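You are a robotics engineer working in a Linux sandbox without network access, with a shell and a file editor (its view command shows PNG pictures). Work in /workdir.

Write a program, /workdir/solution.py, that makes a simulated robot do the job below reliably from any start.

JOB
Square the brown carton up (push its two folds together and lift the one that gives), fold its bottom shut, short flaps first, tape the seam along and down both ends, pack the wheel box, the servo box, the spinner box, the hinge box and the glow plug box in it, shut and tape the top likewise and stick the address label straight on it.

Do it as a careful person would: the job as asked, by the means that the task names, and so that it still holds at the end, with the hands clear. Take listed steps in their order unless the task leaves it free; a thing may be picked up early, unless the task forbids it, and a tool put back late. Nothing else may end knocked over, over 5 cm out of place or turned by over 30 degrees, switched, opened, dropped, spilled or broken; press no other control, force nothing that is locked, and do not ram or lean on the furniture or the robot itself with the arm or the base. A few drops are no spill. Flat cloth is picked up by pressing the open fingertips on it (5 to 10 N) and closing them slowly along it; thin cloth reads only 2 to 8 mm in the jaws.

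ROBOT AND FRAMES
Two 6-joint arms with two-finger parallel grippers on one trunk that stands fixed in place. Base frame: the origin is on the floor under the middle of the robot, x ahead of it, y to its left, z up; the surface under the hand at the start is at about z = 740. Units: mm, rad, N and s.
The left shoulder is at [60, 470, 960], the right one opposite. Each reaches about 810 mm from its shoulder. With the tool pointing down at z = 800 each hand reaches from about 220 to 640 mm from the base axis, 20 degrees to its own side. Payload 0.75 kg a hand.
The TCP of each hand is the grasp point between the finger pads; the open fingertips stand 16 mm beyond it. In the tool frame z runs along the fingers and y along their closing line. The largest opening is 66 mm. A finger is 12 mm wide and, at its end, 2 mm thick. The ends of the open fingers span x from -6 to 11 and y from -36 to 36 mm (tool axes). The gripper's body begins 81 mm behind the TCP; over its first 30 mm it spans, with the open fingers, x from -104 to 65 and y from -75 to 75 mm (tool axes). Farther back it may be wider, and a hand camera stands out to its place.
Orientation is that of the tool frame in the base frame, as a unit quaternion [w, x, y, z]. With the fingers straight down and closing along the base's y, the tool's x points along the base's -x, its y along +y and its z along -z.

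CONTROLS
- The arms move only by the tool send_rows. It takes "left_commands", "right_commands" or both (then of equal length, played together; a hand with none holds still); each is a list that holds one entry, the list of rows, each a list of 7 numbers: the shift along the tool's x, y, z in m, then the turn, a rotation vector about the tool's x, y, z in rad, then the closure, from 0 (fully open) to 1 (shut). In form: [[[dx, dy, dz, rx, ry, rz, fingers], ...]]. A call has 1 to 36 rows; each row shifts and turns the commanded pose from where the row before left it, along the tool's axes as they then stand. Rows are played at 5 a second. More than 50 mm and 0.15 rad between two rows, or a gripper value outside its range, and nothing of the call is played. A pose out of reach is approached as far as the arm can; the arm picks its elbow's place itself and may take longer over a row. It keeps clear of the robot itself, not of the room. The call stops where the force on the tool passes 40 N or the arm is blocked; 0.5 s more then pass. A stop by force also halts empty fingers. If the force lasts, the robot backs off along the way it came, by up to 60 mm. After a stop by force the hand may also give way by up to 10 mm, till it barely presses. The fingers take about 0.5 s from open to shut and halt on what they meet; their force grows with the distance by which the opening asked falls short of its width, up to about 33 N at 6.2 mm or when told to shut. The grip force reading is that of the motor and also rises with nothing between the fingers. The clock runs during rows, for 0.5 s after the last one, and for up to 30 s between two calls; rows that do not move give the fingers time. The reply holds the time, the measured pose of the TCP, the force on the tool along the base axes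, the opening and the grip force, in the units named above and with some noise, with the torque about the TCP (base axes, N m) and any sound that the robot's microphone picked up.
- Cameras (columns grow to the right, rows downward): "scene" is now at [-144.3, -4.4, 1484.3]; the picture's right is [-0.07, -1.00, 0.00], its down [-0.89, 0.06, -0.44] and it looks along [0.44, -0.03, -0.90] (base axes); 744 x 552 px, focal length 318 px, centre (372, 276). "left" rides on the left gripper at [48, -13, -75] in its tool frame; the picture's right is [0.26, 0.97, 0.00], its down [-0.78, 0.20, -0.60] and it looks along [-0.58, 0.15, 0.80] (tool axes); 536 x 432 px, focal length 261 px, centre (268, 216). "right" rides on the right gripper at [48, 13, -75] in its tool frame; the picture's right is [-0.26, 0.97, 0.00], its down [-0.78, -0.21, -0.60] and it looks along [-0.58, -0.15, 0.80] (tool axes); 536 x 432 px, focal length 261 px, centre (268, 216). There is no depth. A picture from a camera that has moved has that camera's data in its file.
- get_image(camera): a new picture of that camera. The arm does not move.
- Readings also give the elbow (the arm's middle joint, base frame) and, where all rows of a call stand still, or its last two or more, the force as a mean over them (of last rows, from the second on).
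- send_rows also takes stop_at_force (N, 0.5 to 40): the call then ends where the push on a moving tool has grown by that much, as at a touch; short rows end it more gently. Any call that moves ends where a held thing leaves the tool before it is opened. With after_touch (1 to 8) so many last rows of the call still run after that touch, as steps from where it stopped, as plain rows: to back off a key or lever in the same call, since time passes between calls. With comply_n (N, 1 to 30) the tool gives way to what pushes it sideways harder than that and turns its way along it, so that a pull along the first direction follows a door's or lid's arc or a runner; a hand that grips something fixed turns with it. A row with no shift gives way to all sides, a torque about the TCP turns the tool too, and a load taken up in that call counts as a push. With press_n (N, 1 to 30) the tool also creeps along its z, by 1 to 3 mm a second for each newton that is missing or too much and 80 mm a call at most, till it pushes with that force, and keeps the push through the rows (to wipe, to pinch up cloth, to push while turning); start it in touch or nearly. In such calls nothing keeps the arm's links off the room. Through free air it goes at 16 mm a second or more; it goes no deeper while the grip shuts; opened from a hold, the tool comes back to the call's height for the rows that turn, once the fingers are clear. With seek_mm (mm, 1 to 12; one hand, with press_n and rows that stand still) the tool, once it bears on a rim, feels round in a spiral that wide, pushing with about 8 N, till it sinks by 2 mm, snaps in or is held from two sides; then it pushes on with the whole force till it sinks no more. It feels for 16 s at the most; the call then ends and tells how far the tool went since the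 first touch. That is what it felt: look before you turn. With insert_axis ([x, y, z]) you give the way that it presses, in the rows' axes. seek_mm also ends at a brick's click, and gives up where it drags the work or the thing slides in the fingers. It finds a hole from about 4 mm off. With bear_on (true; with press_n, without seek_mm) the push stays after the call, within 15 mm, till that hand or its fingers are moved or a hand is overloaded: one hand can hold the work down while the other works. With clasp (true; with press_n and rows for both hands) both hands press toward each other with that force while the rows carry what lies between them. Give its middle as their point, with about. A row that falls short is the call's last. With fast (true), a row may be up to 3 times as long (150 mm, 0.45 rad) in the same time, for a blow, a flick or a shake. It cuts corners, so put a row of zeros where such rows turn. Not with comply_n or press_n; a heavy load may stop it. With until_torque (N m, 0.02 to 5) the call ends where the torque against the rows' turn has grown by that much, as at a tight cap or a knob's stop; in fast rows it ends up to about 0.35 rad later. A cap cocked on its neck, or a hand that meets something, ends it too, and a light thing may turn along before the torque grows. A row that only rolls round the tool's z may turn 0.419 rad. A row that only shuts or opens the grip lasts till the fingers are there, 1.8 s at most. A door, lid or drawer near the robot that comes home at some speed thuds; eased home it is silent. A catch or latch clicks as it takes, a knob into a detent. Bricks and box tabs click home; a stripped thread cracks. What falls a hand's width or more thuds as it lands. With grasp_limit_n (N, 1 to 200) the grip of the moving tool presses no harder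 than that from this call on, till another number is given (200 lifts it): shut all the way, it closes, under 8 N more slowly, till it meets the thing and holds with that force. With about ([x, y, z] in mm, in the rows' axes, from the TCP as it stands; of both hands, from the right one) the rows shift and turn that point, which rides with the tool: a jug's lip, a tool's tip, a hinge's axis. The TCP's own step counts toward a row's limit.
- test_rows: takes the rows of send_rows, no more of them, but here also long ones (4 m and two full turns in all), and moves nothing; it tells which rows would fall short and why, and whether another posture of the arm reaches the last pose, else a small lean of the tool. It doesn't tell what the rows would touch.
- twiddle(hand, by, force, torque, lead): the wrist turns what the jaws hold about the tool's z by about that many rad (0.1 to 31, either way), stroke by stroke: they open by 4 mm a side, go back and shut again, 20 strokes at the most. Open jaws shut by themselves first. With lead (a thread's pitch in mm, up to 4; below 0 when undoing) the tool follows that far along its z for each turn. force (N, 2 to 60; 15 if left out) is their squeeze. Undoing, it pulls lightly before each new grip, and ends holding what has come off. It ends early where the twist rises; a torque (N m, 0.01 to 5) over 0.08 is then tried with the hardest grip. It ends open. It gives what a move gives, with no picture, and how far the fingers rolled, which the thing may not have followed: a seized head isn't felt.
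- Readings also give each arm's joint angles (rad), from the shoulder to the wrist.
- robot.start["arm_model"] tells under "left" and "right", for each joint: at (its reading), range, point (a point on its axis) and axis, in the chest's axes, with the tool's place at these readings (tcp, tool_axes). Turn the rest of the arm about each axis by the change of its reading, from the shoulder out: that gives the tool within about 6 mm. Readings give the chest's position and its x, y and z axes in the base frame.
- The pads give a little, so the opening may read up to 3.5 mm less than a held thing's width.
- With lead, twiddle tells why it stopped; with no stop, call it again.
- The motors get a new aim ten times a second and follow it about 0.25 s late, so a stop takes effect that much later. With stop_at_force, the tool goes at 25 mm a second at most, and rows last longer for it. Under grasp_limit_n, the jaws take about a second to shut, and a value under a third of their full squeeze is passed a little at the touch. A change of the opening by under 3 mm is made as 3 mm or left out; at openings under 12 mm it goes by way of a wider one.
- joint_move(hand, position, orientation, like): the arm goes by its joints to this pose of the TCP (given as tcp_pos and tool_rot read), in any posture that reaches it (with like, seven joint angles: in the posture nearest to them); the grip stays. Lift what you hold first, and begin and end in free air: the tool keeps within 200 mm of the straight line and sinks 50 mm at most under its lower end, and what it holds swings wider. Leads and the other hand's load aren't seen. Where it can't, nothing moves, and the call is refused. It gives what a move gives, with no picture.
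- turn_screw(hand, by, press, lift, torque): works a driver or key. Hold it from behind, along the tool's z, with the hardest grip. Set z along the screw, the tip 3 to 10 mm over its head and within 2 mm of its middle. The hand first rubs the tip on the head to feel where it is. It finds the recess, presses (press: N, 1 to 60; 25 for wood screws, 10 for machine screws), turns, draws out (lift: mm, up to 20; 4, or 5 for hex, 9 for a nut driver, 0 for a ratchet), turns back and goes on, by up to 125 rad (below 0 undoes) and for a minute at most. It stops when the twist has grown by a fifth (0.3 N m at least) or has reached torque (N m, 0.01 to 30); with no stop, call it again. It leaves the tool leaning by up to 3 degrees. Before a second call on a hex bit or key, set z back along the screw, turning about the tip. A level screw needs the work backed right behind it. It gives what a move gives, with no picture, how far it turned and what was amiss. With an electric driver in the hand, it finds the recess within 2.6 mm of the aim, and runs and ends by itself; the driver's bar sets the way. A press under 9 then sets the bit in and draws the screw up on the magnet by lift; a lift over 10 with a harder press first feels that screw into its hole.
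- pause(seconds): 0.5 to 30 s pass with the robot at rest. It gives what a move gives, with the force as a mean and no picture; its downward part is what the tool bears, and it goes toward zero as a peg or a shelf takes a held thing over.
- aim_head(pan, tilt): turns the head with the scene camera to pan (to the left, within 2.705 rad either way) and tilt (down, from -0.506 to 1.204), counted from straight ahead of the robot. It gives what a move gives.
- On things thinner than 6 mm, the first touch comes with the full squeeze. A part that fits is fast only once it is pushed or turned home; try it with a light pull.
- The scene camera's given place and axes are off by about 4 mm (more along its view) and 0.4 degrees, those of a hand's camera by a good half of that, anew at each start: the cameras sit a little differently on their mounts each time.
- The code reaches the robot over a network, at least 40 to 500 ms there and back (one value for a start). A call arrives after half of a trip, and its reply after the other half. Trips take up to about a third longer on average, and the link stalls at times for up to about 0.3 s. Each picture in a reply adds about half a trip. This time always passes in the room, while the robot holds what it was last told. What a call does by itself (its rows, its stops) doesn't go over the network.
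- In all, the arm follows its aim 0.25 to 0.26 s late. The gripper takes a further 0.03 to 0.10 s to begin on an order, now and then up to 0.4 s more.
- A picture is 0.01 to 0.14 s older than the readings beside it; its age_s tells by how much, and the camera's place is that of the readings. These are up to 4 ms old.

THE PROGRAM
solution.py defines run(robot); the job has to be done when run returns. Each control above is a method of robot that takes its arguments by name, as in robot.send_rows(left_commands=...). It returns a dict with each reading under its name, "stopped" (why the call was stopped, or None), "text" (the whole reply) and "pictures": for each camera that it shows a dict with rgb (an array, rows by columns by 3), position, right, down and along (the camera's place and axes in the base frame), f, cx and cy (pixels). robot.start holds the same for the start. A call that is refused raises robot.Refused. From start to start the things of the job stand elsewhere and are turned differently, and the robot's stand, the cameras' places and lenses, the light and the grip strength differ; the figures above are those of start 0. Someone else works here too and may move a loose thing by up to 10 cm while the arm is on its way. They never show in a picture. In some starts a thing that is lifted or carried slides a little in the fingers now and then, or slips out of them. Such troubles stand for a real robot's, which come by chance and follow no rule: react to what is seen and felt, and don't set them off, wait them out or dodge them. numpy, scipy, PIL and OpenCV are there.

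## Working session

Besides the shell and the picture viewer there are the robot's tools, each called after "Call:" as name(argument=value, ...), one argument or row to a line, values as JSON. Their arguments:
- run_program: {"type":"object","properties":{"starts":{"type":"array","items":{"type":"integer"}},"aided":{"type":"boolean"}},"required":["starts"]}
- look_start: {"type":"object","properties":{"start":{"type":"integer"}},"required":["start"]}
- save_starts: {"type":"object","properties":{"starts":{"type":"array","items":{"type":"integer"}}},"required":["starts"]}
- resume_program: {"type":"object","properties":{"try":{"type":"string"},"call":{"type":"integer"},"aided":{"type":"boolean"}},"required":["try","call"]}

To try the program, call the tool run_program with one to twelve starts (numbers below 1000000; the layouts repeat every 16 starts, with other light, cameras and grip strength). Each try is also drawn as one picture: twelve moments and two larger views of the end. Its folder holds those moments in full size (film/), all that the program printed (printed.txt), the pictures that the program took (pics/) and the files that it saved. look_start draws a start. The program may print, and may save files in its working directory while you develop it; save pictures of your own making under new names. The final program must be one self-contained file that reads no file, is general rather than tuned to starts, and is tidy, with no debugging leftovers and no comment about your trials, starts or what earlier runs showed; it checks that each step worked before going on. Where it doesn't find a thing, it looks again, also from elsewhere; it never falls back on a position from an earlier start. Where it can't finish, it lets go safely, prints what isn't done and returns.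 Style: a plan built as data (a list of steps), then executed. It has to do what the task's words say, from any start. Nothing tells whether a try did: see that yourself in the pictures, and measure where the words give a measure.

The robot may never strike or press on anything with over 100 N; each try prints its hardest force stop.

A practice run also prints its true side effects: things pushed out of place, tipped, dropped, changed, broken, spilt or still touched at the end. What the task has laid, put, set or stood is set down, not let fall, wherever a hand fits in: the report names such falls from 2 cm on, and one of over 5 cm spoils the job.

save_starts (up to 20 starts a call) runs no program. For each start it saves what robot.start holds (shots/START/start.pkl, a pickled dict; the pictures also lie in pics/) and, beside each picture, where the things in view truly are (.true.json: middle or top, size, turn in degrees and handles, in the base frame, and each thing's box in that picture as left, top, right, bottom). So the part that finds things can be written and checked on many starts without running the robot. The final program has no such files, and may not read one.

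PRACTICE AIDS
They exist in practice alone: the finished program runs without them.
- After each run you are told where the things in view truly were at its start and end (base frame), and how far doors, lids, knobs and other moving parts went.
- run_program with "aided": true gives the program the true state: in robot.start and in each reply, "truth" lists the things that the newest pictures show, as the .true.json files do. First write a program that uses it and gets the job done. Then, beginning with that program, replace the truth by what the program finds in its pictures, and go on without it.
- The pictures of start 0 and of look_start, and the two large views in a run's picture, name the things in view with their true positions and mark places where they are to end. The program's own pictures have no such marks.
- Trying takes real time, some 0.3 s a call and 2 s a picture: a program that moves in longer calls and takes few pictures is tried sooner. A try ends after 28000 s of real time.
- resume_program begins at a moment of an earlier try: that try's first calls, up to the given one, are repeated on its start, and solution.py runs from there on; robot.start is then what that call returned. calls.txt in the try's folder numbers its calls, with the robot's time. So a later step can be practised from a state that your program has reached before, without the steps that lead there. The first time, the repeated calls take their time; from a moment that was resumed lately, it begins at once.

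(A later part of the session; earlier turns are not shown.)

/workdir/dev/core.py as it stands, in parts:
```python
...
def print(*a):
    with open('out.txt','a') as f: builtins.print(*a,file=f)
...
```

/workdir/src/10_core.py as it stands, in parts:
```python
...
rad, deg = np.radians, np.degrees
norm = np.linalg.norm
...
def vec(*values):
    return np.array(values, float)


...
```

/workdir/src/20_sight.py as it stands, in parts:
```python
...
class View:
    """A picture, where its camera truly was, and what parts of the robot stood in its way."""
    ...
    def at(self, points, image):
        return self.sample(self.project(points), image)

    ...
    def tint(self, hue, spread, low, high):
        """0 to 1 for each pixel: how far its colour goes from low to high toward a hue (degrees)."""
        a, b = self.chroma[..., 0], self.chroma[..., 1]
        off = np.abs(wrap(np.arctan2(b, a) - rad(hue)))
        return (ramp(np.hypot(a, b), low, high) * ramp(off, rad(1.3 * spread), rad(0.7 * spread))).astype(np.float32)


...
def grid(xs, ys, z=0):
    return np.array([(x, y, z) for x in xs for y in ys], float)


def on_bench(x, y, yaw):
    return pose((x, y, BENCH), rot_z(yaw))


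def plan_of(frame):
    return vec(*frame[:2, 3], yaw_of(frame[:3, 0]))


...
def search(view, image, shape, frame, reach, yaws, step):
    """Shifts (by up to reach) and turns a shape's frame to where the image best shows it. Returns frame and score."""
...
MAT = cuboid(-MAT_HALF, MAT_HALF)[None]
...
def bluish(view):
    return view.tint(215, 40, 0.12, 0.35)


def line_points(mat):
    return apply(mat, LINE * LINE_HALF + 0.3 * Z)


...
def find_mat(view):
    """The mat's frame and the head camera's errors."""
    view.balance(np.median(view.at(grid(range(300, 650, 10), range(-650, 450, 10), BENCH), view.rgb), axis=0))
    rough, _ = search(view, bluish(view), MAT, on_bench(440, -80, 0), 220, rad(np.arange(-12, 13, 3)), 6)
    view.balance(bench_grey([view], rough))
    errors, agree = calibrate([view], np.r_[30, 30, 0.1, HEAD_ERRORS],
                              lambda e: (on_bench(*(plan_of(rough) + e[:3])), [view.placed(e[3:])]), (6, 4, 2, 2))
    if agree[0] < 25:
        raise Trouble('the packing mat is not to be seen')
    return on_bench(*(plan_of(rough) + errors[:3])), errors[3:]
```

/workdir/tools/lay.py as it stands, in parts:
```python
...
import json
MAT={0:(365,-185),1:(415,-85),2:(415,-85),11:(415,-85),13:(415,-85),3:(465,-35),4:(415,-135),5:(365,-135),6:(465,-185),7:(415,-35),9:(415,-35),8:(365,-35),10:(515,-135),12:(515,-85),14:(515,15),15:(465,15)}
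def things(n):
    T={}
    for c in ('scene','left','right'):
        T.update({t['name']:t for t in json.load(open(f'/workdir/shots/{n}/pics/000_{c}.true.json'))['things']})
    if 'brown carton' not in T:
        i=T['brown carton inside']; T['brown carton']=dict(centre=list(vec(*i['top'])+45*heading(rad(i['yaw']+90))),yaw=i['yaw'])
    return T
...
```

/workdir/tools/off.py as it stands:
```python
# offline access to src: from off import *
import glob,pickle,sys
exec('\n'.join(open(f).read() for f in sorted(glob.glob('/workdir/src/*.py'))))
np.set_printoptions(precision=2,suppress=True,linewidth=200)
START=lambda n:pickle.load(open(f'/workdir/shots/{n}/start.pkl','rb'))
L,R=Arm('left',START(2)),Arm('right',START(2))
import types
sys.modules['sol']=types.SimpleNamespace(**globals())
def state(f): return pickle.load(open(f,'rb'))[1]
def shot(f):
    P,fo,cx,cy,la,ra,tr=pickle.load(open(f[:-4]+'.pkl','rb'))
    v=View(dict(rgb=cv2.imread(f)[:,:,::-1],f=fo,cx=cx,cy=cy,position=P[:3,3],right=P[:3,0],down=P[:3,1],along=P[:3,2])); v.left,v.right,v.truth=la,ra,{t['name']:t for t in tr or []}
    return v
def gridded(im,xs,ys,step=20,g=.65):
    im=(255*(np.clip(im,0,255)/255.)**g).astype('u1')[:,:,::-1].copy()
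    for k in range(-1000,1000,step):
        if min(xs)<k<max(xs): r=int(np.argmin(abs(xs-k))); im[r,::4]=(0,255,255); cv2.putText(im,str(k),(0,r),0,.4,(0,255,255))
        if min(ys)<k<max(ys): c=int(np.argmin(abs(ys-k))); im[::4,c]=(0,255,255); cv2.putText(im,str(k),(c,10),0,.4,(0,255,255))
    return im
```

```bash
cd /workdir; python3 - <<'E'
s=open('src/20_sight.py').read()
s=s.replace("""    rough, _ = search(view, bluish(view), MAT, on_bench(440, -80, 0), 220, rad(np.arange(-12, 13, 3)), 6)
""","""    covered = cv2.blur(np.maximum(bluish(view), 0.7 * cardlike(view)), (5, 5))
    rough, _ = search(view, covered, MAT, on_bench(440, -80, 0), 220, rad(np.arange(-12, 13, 3)), 7)
""").replace("(6, 4, 2, 2))","(8, 5, 3, 2))").replace("""def line_points""","""def cardlike(view):
    return view.tint(35, 24, 0.1, 0.3)


def line_points""")
open('src/20_sight.py','w').write(s)
s=open('tools/lay.py').read()
s=s.replace("MAT=","MATS=").replace("MAT[n]","MATS[n]").replace("4:(415,-135),5:(365,-135)","4:(465,-135),5:(415,-135)").replace("8:(365,-35)","8:(415,-35)").replace("14:(515,15)","14:(515,-35)")
open('tools/lay.py','w').write(s)
E
cd tools; python3 - <<'E'
from lay import *
for n in range(16):
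    v=View(START(n)['pictures']['scene'])
    try:
        m,e=find_mat(v); t=things(n)['brown carton']; c=np.median(v.at(vec(*t['centre'])+grid(range(-60,61,20),range(-150,51,20)),v.chroma),0)
        print(n,(plan_of(m)*(1,1,57.3)-(*MATS[n],0)).round(1),'card hue %.0f sat %.2f'%(deg(np.arctan2(c[1],c[0]))%360,norm(c)),end=' | ')
    except Trouble as x: print(n,x)
E
```

```text
0 [ 7.3  3.8 -0. ] card hue 31 sat 0.41 | 1 [-0.5 -0.9 -0.2] card hue 33 sat 0.40 | 2 [-0.3  2.7  0.1] card hue 32 sat 0.41 | 3 [-28.   -7.4   0.1] card hue 31 sat 0.42 | 4 [-1.8 -3.6 -0.1] card hue 33 sat 0.40 | 5 [ 2.5 -3.9 -0.3] card hue 32 sat 0.40 | 6 [-2.3 -0.3 -0.4] card hue 32 sat 0.40 | 7 [-0.9 -3.2  0. ] card hue 33 sat 0.40 | 8 [-2.2 -7.1  0.3] card hue 31 sat 0.42 | 9 [-0.3 -1.7 -0.2] card hue 33 sat 0.40 | 10 [-6.4  1.   0.2] card hue 30 sat 0.42 | 11 [-34.    4.7   0.3] card hue 33 sat 0.41 | 12 [-4.2 -2.2  0. ] card hue 31 sat 0.41 | 13 [6.8 8.6 0.2] card hue 33 sat 0.40 | 14 [-6.   0.3  0.6] card hue 36 sat 0.35 | 15 [-2.5 -2.1 -0.1] card hue 34 sat 0.40 | 
```

```bash
cd /workdir && ls -la . src dev tools
```

```text
.:
total 88
drwxr-xr-x 10 agent agent  4096 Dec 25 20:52 .
drwxr-xr-x 22 root  root   4096 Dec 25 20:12 ..
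drwxr-xr-x  2 agent agent  4096 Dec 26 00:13 dev
drwxr-xr-x  2 agent agent  4096 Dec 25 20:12 pics
drwxr-xr-x 59 agent agent  4096 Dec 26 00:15 runs
drwxr-xr-x 18 agent agent  4096 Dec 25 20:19 shots
-rw-r--r--  1 agent agent 35508 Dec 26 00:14 solution.py
drwxr-xr-x  2 agent agent  4096 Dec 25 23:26 src
drwxr-xr-x  3 agent agent  4096 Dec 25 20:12 start0
drwxr-xr-x  2 agent agent  4096 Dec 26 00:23 tools
drwxr-xr-x  2 agent agent  4096 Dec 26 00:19 v

dev:
total 176
drwxr-xr-x  2 agent agent 4096 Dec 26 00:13 .
drwxr-xr-x 10 agent agent 4096 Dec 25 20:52 ..
-rw-r--r--  1 agent agent 2151 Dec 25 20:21 base0.py
-rw-r--r--  1 agent agent  351 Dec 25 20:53 cal2v.py
-rw-r--r--  1 agent agent  226 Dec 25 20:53 cal_start2.py
-rw-r--r--  1 agent agent 7213 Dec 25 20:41 core.py
-rw-r--r--  1 agent agent 1243 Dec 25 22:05 e10.py
-rw-r--r--  1 agent agent 4456 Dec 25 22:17 e11.py
-rw-r--r--  1 agent agent 2489 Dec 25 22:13 e12.py
-rw-r--r--  1 agent agent 2055 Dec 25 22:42 e13.py
-rw-r--r--  1 agent agent 2317 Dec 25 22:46 e14.py
-rw-r--r--  1 agent agent 1585 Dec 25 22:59 e15.py
-rw-r--r--  1 agent agent 2527 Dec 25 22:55 e16.py
-rw-r--r--  1 agent agent 2790 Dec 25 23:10 e17.py
-rw-r--r--  1 agent agent  766 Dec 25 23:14 e18.py
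-rw-r--r--  1 agent agent 1124 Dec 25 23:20 e19.py
-rw-r--r--  1 agent agent  598 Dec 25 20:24 e2.py
-rw-r--r--  1 agent agent  934 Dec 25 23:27 e20.py
-rw-r--r--  1 agent agent 1599 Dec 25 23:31 e21.py
-rw-r--r--  1 agent agent 1370 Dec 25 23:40 e22.py
-rw-r--r--  1 agent agent 1406 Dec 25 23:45 e23.py
-rw-r--r--  1 agent agent  415 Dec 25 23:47 e24.py
-rw-r--r--  1 agent agent 1362 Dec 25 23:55 e25.py
-rw-r--r--  1 agent agent 1258 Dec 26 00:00 e26.py
-rw-r--r--  1 agent agent 1057 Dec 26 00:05 e27.py
-rw-r--r--  1 agent agent 1123 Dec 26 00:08 e28.py
-rw-r--r--  1 agent agent 1876 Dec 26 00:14 e29.py
-rw-r--r--  1 agent agent  894 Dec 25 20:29 e3.py
-rw-r--r--  1 agent agent 1156 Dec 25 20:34 e4.py
-rw-r--r--  1 agent agent  954 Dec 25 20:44 e5.py
-rw-r--r--  1 agent agent  809 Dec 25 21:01 e6.py
-rw-r--r--  1 agent agent 1327 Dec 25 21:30 e7.py
-rw-r--r--  1 agent agent 1448 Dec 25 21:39 e8.py
-rw-r--r--  1 agent agent 1553 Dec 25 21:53 e9.py
-rw-r--r--  1 agent agent 4101 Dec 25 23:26 harness.py
-rw-r--r--  1 agent agent  905 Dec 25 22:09 lib1.py
-rw-r--r--  1 agent agent 3651 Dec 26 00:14 lib2.py
-rw-r--r--  1 agent agent 1639 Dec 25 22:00 r1.py
-rw-r--r--  1 agent agent  438 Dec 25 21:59 r2.py
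-rw-r--r--  1 agent agent 1192 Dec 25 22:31 r3.py
-rw-r--r--  1 agent agent  872 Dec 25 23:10 r4.py

src:
total 44
drwxr-xr-x  2 agent agent  4096 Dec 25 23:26 .
drwxr-xr-x 10 agent agent  4096 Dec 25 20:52 ..
-rw-r--r--  1 agent agent 19814 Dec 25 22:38 10_core.py
-rw-r--r--  1 agent agent 12980 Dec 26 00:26 20_sight.py

tools:
total 64
drwxr-xr-x  2 agent agent 4096 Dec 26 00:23 .
drwxr-xr-x 10 agent agent 4096 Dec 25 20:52 ..
-rw-r--r--  1 agent agent  740 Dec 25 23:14 build.py
-rw-r--r--  1 agent agent 3258 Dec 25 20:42 cal.py
-rw-r--r--  1 agent agent 2435 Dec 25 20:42 cal2.py
-rw-r--r--  1 agent agent 1971 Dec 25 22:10 dry.py
-rw-r--r--  1 agent agent  657 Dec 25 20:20 dump.py
-rw-r--r--  1 agent agent  143 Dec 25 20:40 fric.py
-rw-r--r--  1 agent agent 1663 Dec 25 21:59 geo.py
-rwxr-xr-x  1 agent agent   56 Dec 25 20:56 last
-rw-r--r--  1 agent agent 2352 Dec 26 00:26 lay.py
-rw-r--r--  1 agent agent  936 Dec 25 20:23 mont.py
-rw-r--r--  1 agent agent 1129 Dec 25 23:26 off.py
-rw-r--r--  1 agent agent 1073 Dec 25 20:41 rect.py
-rwxr-xr-x  1 agent agent  312 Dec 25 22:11 show
-rw-r--r--  1 agent agent 2914 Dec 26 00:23 views.py
```

```bash
cd /workdir && cat src/10_core.py
```

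```text
import cv2
import numpy as np
from scipy.optimize import least_squares
from scipy.spatial import cKDTree
from scipy.spatial.transform import Rotation

# Lengths are in mm, angles in rad unless a name or call says degrees. A pose is a 4x4 matrix.

PI = np.pi
X, Y, Z = np.eye(3)
rad, deg = np.radians, np.degrees
norm = np.linalg.norm

BENCH = 740.0


class Trouble(Exception):
    """A step cannot be carried out or has not worked."""


# ---------------------------------------------------------------- geometry

def vec(*values):
    return np.array(values, float)


def unit(v):
    return np.asarray(v, float) / norm(v)


def wrap(angle, period=2 * PI):
    return (angle + period / 2) % period - period / 2


def rot(turn):
    return cv2.Rodrigues(np.asarray(turn, float))[0]


def rot_x(a):
    c, s = np.cos(a), np.sin(a)
    return np.array([[1, 0, 0], [0, c, -s], [0, s, c]])


def rot_y(a):
    c, s = np.cos(a), np.sin(a)
    return np.array([[c, 0, s], [0, 1, 0], [-s, 0, c]])


def rot_z(a):
    c, s = np.cos(a), np.sin(a)
    return np.array([[c, -s, 0], [s, c, 0], [0, 0, 1]])


def turn_of(matrix):
    return Rotation.from_matrix(matrix[:3, :3]).as_rotvec()


def pose(place=(0, 0, 0), axes=np.eye(3)):
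    result = np.eye(4)
    result[:3, :3], result[:3, 3] = axes, place
    return result


def inverse(p):
    return pose(-p[:3, :3].T @ p[:3, 3], p[:3, :3].T)


def apply(p, points):
    return np.asarray(points, float) @ p[:3, :3].T + p[:3, 3]


def shifted(p, by):
    return pose(p[:3, 3] + by, p[:3, :3])


def turned(p, turn, about):
    return pose(about, rot(turn)) @ pose(-np.asarray(about, float)) @ p


def blend(a, b, share):
    return pose(a[:3, 3] + share * (b[:3, 3] - a[:3, 3]), a[:3, :3] @ rot(share * turn_of(inverse(a) @ b)))


def gap(a, b):
    """Distance and angle between two poses."""
    return norm(a[:3, 3] - b[:3, 3]), norm(turn_of(inverse(a) @ b))


def between(keys, parts=4):
    """Rows of numbers in even steps from each key row to the next."""
    keys = np.array(keys, float)
    return [keys[0]] + [a + (b - a) * (k + 1) / parts for a, b in zip(keys, keys[1:]) for k in range(parts)]


def heading(angle):
    return vec(np.cos(angle), np.sin(angle), 0)


def yaw_of(v):
    return np.arctan2(v[1], v[0])


def tool_axes(along, x=None, y=None):
    """Tool axes with the fingers along a direction, and its x or its y as near as can be to a given one."""
    z = unit(along)
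    x = unit(np.cross(y, z)) if x is None else unit(x - z * (x @ z))
    return np.column_stack([x, np.cross(z, x), z])


def tool_at(point, axes, tip=(0, 0, 0)):
    """The tool pose that puts a point of the tool (given in its own frame) at a point in the room."""
    return pose(point - axes @ np.asarray(tip, float), axes)


def spins(angles, axis):
    """Rotation matrices about one base axis, for an array of angles."""
    i, j = (axis + 1) % 3, (axis + 2) % 3
    m = np.zeros(angles.shape + (3, 3))
    m[..., axis, axis], m[..., i, i], m[..., j, j] = 1, np.cos(angles), np.cos(angles)
    m[..., j, i], m[..., i, j] = np.sin(angles), -np.sin(angles)
    return m


def box_distance(frame, half, points):
    """Signed distance of points from a box."""
    beyond = np.abs(apply(inverse(frame), points)) - half
    return norm(np.maximum(beyond, 0), axis=-1) + np.minimum(beyond.max(-1), 0)


# ---------------------------------------------------------------- one arm

UPPER_ARM, FOREARM, HAND = vec(59.55, 0, 300), 300.0, 199.75
JOINT_LOW = vec(-3.054, -1.815, 0.035, -3.054, -1.832, -3.054)
JOINT_HIGH = vec(3.054, 1.221, 3.106, 3.054, 2.199, 3.054)
FULL_OPENING = 66.0


def hand_balls(width):
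    """Balls (x, y, z, radius in the tool frame) that cover a hand."""
    fingers = [(2, side * (width / 2 + out), z, radius) for side in (1, -1)
               for out, z, radius in ((1, 11, 9), (5, -8, 14), (10, -33, 20), (14, -61, 27))]
    rail = [(x, y, -96, 25) for x in (-12, 17) for y in (-57, -19, 19, 57)]
    cameras = [(-82, 0, -112, 40), (-45, 0, -120, 26), (48, 0, -85, 28)]
    return np.array(fingers + rail + cameras + [(0, 0, z, 42) for z in (-135, -170, -200)], float)


class Arm:
    """Kinematics, calibration and friction model of one arm. Joint vectors are as the motors read them."""

    def __init__(self, side, start):
        self.side = side
        self.sign = 1 if side == 'right' else -1
        self.shoulder = vec(*start['arm_model'][side]['point'][1]) + vec(*start['chest position']).round()
        self.errors = np.zeros(18)  # joint zeros (6), base shift and turn (6), camera shift and turn (6)
        self.take(start)
        self.restart()
        self.closure = 0.0
        self.load = np.zeros((0, 4))  # balls that cover what the hand carries

    def take(self, reply):
        w, x, y, z = reply[self.side + '_tool_rot']
        self.read_pose = pose(reply[self.side + '_tcp_pos'], Rotation.from_quat([x, y, z, w]).as_matrix())
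        self.joints = np.delete(reply[self.side + '_joint angles'], 2)
        self.force = vec(*reply[self.side + '_ft_force'])
        self.width = reply[self.side + '_width']

    def restart(self):
        """The commanded pose has become the measured one."""
        self.commanded = self.read_pose.copy()
        self.aim = self.joints.copy()
        self.lean = np.zeros(6)
        self.trim = np.zeros(6)

    def chain(self, q):
        """Elbow, wrist and tool pose of the ideal arm."""
        s = self.sign
        upper = rot_z(s * q[0]) @ rot_y(q[1])
        fore = upper @ rot_y(q[2])
        elbow = self.shoulder + upper @ UPPER_ARM
        wrist = elbow + FOREARM * fore[:, 2]
        axes = fore @ rot_z(s * q[3]) @ rot_y(q[4]) @ rot_z(s * q[5])
        return elbow, wrist, pose(wrist + HAND * axes[:, 2], axes)

    def ideal(self, q):
        return self.chain(q)[2]

    def balls(self, q):
        """Centres and radii of balls that cover the arm and its load, for an array of joint vectors."""
        q, s = q + self.errors[:6], self.sign
        upper = spins(s * q[..., 0], 2) @ spins(q[..., 1], 1)
        fore = upper @ spins(q[..., 2], 1)
        axes = fore @ spins(s * q[..., 3], 2) @ spins(q[..., 4], 1) @ spins(s * q[..., 5], 2)
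        elbow = (self.shoulder + upper @ UPPER_ARM)[..., None, :]
        links = elbow + np.linspace(0, FOREARM, 6)[:, None] * fore[..., None, :, 2]
        hand = np.vstack([hand_balls(self.width), self.load])
        held = links[..., -1:, :] + (hand[:, :3] + HAND * Z) @ np.swapaxes(axes, -1, -2)
        return np.concatenate([links, held], -2), np.r_[[40] * 6, hand[:, 3]]

    def base_error(self, errors):
        return shifted(turned(np.eye(4), errors[9:12], self.shoulder), errors[6:9])

    def true(self, q, errors=None):
        errors = self.errors if errors is None else errors
        return self.base_error(errors) @ self.ideal(q + errors[:6])

    @property
    def at(self):
        """Where the tool truly is."""
        return self.true(self.joints) @ inverse(self.ideal(self.joints)) @ self.read_pose

    @property
    def goal(self):
        """Where the tool is meant to be."""
        return self.true(self.aim)

    def postures(self, target):
        """The joint vectors (wrist bent one way or the other) that put the tool at a true pose."""
        p, s = inverse(self.base_error(self.errors)) @ target, self.sign
        w = p[:3, 3] - HAND * p[:3, 2] - self.shoulder
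        upper = norm(UPPER_ARM)
        cosine = (w @ w - upper ** 2 - FOREARM ** 2) / (2 * upper * FOREARM)
        if abs(cosine) > 0.995:
            return []
        bend, kink = np.arccos(cosine), np.arctan2(UPPER_ARM[0], UPPER_ARM[2])
        slope = np.arctan2(np.hypot(w[0], w[1]), w[2])
        lift = slope - np.arctan2(FOREARM * np.sin(bend), upper + FOREARM * np.cos(bend)) - kink
        m = (rot_z(yaw_of(w)) @ rot_y(lift + bend + kink)).T @ p[:3, :3]
        return [vec(s * yaw_of(w), lift, bend + kink, s * np.arctan2(k * m[1, 2], k * m[0, 2]),
                    k * np.arccos(np.clip(m[2, 2], -1, 1)), s * np.arctan2(k * m[2, 1], -k * m[2, 0]))
                - self.errors[:6] for k in (1, -1)]

    @staticmethod
    def slack(q):
        return min((q - JOINT_LOW).min(), (JOINT_HIGH - q).min())

    def follow(self, poses, q=None):
        """The joints along a run of true poses, or None where the arm cannot follow it."""
        q, track = self.aim if q is None else q, []
        for p in poses:
            options = [q + wrap(option - q) for option in self.postures(p)]
            if not options:
                return None
            q = min(options, key=lambda option: np.abs(option - q).sum())
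            if self.slack(q) < 0.02:
                return None
            track.append(q)
        return track

    def rate(self, poses):
        """How awkward a run of true poses is for the arm, and the joints from which it goes best (or None)."""
        dense = poses[:1] + [blend(a, b, k / 4) for a, b in zip(poses, poses[1:]) for k in range(1, 5)]
        best, least = None, np.inf
        for q in self.postures(poses[0]):
            track = self.follow(dense, wrap(q))
            if track:
                travel = np.abs(np.diff([self.aim] + track, axis=0)).sum()
                cost = travel + 40 * max(0, 0.25 - min(map(self.slack, track)))
                if cost < least:
                    best, least = track[0], cost
        return least, best

    def posture_for(self, poses):
        return self.rate(poses)[1]

    def easiest(self, runs):
        """Of several runs of true poses, the one that suits the arm best."""
        costs = [self.rate(poses)[0] for poses in runs]
        if min(costs) == np.inf:
            raise Trouble(f'the {self.side} arm cannot follow a path from {runs[0][0][:3, 3].round()}')
        return runs[int(np.argmin(costs))]

    def command_for(self, q):
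        """Aims at these joints; returns the joints to command, given that each trails by its friction."""
        self.lean = np.clip(self.lean + (q - self.aim) / 0.0015, -1, 1)
        self.aim = q
        reach = norm((self.chain(q)[1] - self.shoulder)[:2])
        rising = vec(-3, 2, 0, -3, -2, -4)
        falling = vec(2, 18 + 0.048 * reach, 15, 4, 4.5, 2)
        lag = (rising + falling + self.lean * (rising - falling)) / 2000
        return np.clip(q - lag - self.trim, JOINT_LOW + 0.004, JOINT_HIGH - 0.004)


# ---------------------------------------------------------------- both arms and the head

ROW_TIME, ROWS_PER_CALL = 0.2, 36
MARGIN = 25.0


def closure_for(width):
    return float(np.clip(1 - width / FULL_OPENING, 0, 1))


class Body:
    """Moves the arms to true poses."""

    def __init__(self, robot):
        self.robot = robot
        self.reply = robot.start
        self.left, self.right = Arm('left', robot.start), Arm('right', robot.start)
        self.arms = (self.left, self.right)
        self.obstacles = {'bench and low things': (pose((400, 0, 0)), vec(900, 1500, BENCH + 50)),
                          'own stand': (pose((-122, 0, 0)), vec(300, 900, 833)),
                          'own head': (pose((-190, 0, 1100)), vec(130, 150, 500))}

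    def call(self, control, **arguments):
        reply = getattr(self.robot, control)(**arguments)
        if 'left_tcp_pos' in reply:
            self.reply = reply
            for arm in self.arms:
                arm.take(reply)
        return reply

    def anchor(self, arm):
        """Makes the commanded pose known again, with the hand in free air."""
        target = arm.ideal(arm.joints - vec(0, 0.015, 0.005, 0, 0, 0))
        x, y, z, w = Rotation.from_matrix(target[:3, :3]).as_quat().tolist()
        try:
            self.call('joint_move', hand=arm.side, position=target[:3, 3].tolist(), orientation=[w, x, y, z],
                      like=np.insert(arm.joints, 2, 0).tolist())
        except self.robot.Refused:
            return
        arm.restart()
        arm.commanded = target

    def play(self, tracks, widths=None, **options):
        """Plays joint tracks, one entry a row. Returns why it was stopped, or None."""
        count = max(len(track) for track in tracks.values())
        poses, closures = {}, {}
        for arm, track in tracks.items():
            track = list(track) + [track[-1]] * (count - len(track))
            poses[arm] = [arm.commanded] + [arm.ideal(arm.command_for(q)) for q in track]
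            width = (widths or {}).get(arm)
            closures[arm] = ([arm.closure] * count if width is None else
                             [closure_for(w) for w in np.broadcast_to(width, count)])
        rows = {arm: [] for arm in tracks}
        for i in range(count):
            steps = [gap(p[i], p[i + 1]) for p in poses.values()]
            parts = int(max(max(d / 49, a / 0.147) for d, a in steps)) + 1
            for arm, p in poses.items():
                for k in range(parts):
                    step = inverse(blend(p[i], p[i + 1], k / parts)) @ blend(p[i], p[i + 1], (k + 1) / parts)
                    rows[arm].append([*(step[:3, 3] / 1000).tolist(), *turn_of(step).tolist(), closures[arm][i]])
        for arm in tracks:
            arm.commanded, arm.closure = poses[arm][-1], closures[arm][-1]
        for first in range(0, len(rows[arm]), ROWS_PER_CALL):
            commands = {arm.side + '_commands': [rows[arm][first:first + ROWS_PER_CALL]] for arm in tracks}
            reply = self.call('send_rows', **commands, **options)
            stop = reply['stopped'] or next((key for key in reply if 'out of reach' in key), None)
            if stop:
                for arm in tracks:
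                    arm.restart()
                return stop
        return None

    def lines(self, routes, speed, turning):
        """Joint tracks along straight lines through the poses of each route, the arms keeping step,
        and how many legs of the routes are done after each row."""
        routes = {arm: [arm.goal] + (route if isinstance(route, list) else [route]) for arm, route in routes.items()}
        poses, done = {arm: [] for arm in routes}, []
        for i in range(max(len(route) for route in routes.values()) - 1):
            legs = {arm: (route[min(i, len(route) - 1)], route[min(i + 1, len(route) - 1)])
                    for arm, route in routes.items()}
            time = max(max(d / speed, a / turning) for d, a in (gap(*leg) for leg in legs.values()))
            count = max(1, int(np.ceil(time / ROW_TIME - 0.05)))
            done += [i + (k + 1) / count for k in range(count)]
            for arm, leg in legs.items():
                poses[arm] += [blend(*leg, (k + 1) / count) for k in range(count)]
        tracks = {arm: arm.follow(poses[arm]) for arm in routes}
        for arm, track in tracks.items():
            if track is None:
                raise Trouble(f'the {arm.side} arm cannot reach {routes[arm][-1][:3, 3].round()}')
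        return tracks, done

    def move(self, routes, speed=150, turning=0.65, widths=None, dwell=0, **options):
        """Follows routes of true poses. A hand's width is one number, or one for each pose of its route."""
        tracks, done = self.lines(routes, speed, turning)
        widths = {arm: np.interp(done + done[-1:] * dwell, 1 + np.arange(np.size(w)), np.ravel(w))
                  for arm, w in (widths or {}).items()}
        return self.play({arm: track + [track[-1]] * dwell for arm, track in tracks.items()}, widths, **options)

    def clearance(self, arm, q, others):
        """How near the arm comes to the obstacles and to the other arm's postures, for an array of joint vectors."""
        centres, radii = arm.balls(q)
        nearest = np.min([box_distance(*box, centres) for box in self.obstacles.values()], axis=0)
        other = self.left if arm is self.right else self.right
        far_centres, far_radii = other.balls(np.array(others))
        spans, which = cKDTree(far_centres.reshape(-1, 3)).query(centres, distance_upper_bound=150)
        nearest = np.minimum(nearest, spans - np.take(far_radii, which, mode='wrap'))
        return (nearest - radii).min(-1)

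    def detour(self, arm, end, others):
        """A short, smooth curve of joint vectors to the end that keeps clear of everything known."""
        s = np.linspace(0, 1, 41)[:, None]
        straight = arm.aim + s * (end - arm.aim)
        bumps = np.hstack([3 * s * (1 - s) ** 2, 3 * s ** 2 * (1 - s)])
        ends = self.clearance(arm, straight[[0, -1]], others)
        wanted = np.minimum(MARGIN, np.minimum(ends[0] + 150 * s, ends[1] + 150 * (1 - s))).ravel()

        def judge(bends):
            curves = straight + bumps @ bends
            short = np.maximum(0, wanted - self.clearance(arm, curves, others))
            beyond = np.maximum(0, np.maximum(JOINT_LOW + 0.02 - curves, curves - JOINT_HIGH + 0.02))
            length = norm(np.diff(curves, axis=1) * (2, 2, 1.5, 1, 1, 1), axis=2).sum(1)
            return length + 0.03 * short.sum(1) + 0.1 * short.max(1) + 50 * beyond.sum((1, 2)), short.max(1)

        dice = np.random.default_rng(0)
        best = np.zeros((2, 6))
        for spread in (0.5, 0.9, 1.3):
            if judge(best[None])[1][0] < 6:
                return straight + bumps @ best
            middle, scatter = np.tile(vec(0, -0.3, -0.1, 0, 0, 0), (2, 1)), np.full((2, 6), spread)
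            for _ in range(12):
                bends = np.concatenate([[best], middle + scatter * dice.normal(size=(47, 2, 6))])
                elite = bends[np.argsort(judge(bends)[0])[:8]]
                best, middle, scatter = elite[0], elite.mean(0), 0.5 * scatter + 0.5 * elite.std(0)
        if judge(best[None])[1][0] > MARGIN - 4:
            raise Trouble(f'the {arm.side} arm finds no free way to {arm.true(end)[:3, 3].round()}')
        return straight + bumps @ best

    def swing(self, targets, widths=None, speed=220, turning=0.7):
        """Goes through free air to a joint vector, or to the first of a run of true poses."""
        ends = {}
        for arm, target in targets.items():
            ends[arm] = arm.posture_for(target) if isinstance(target, list) else target
            if ends[arm] is None:
                raise Trouble(f'the {arm.side} arm cannot follow a path from {target[0][:3, 3].round()}')
        tracks = {}
        for arm, end in ends.items():
            other = self.left if arm is self.right else self.right
            curve = self.detour(arm, end, tracks.get(other, [other.aim, ends.get(other, other.aim)]))
            poses = [arm.ideal(q) for q in curve]
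            steps = np.array([gap(a, b) for a, b in zip(poses, poses[1:])]) / (speed, turning)
            times = np.maximum(steps.max(1), np.abs(np.diff(curve, axis=0)).max(1) / (1.7 * turning))
            clock = np.r_[0, np.cumsum(times + 1e-6)]
            ticks = np.linspace(0, clock[-1], int(np.ceil(clock[-1] / ROW_TIME)) + 1)[1:]
            tracks[arm] = list(np.column_stack([np.interp(ticks, clock, joint) for joint in curve.T]))
        return self.play(tracks, widths)

    def settle(self, *arms, within=1.2, tries=3):
        """Works off what is left between where the hands are and where they are meant to be."""
        for _ in range(tries):
            off = [arm for arm in arms if gap(arm.at, arm.goal)[0] > within]
            if not off:
                return
            for arm in off:
                miss = arm.joints - arm.aim
                moved = np.abs(miss) > 0.0012
                same_way = moved & (np.sign(-miss) == np.sign(arm.lean))
                arm.trim = np.clip(arm.trim + np.where(same_way, miss, 0), -0.06, 0.06)
                arm.lean = np.where(moved, np.sign(-miss), arm.lean)
            self.play({arm: [arm.aim] * 2 for arm in off})

    def grip(self, widths, rows=4, **options):
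        return self.play({arm: [arm.aim] * rows for arm in widths}, widths, **options)
```

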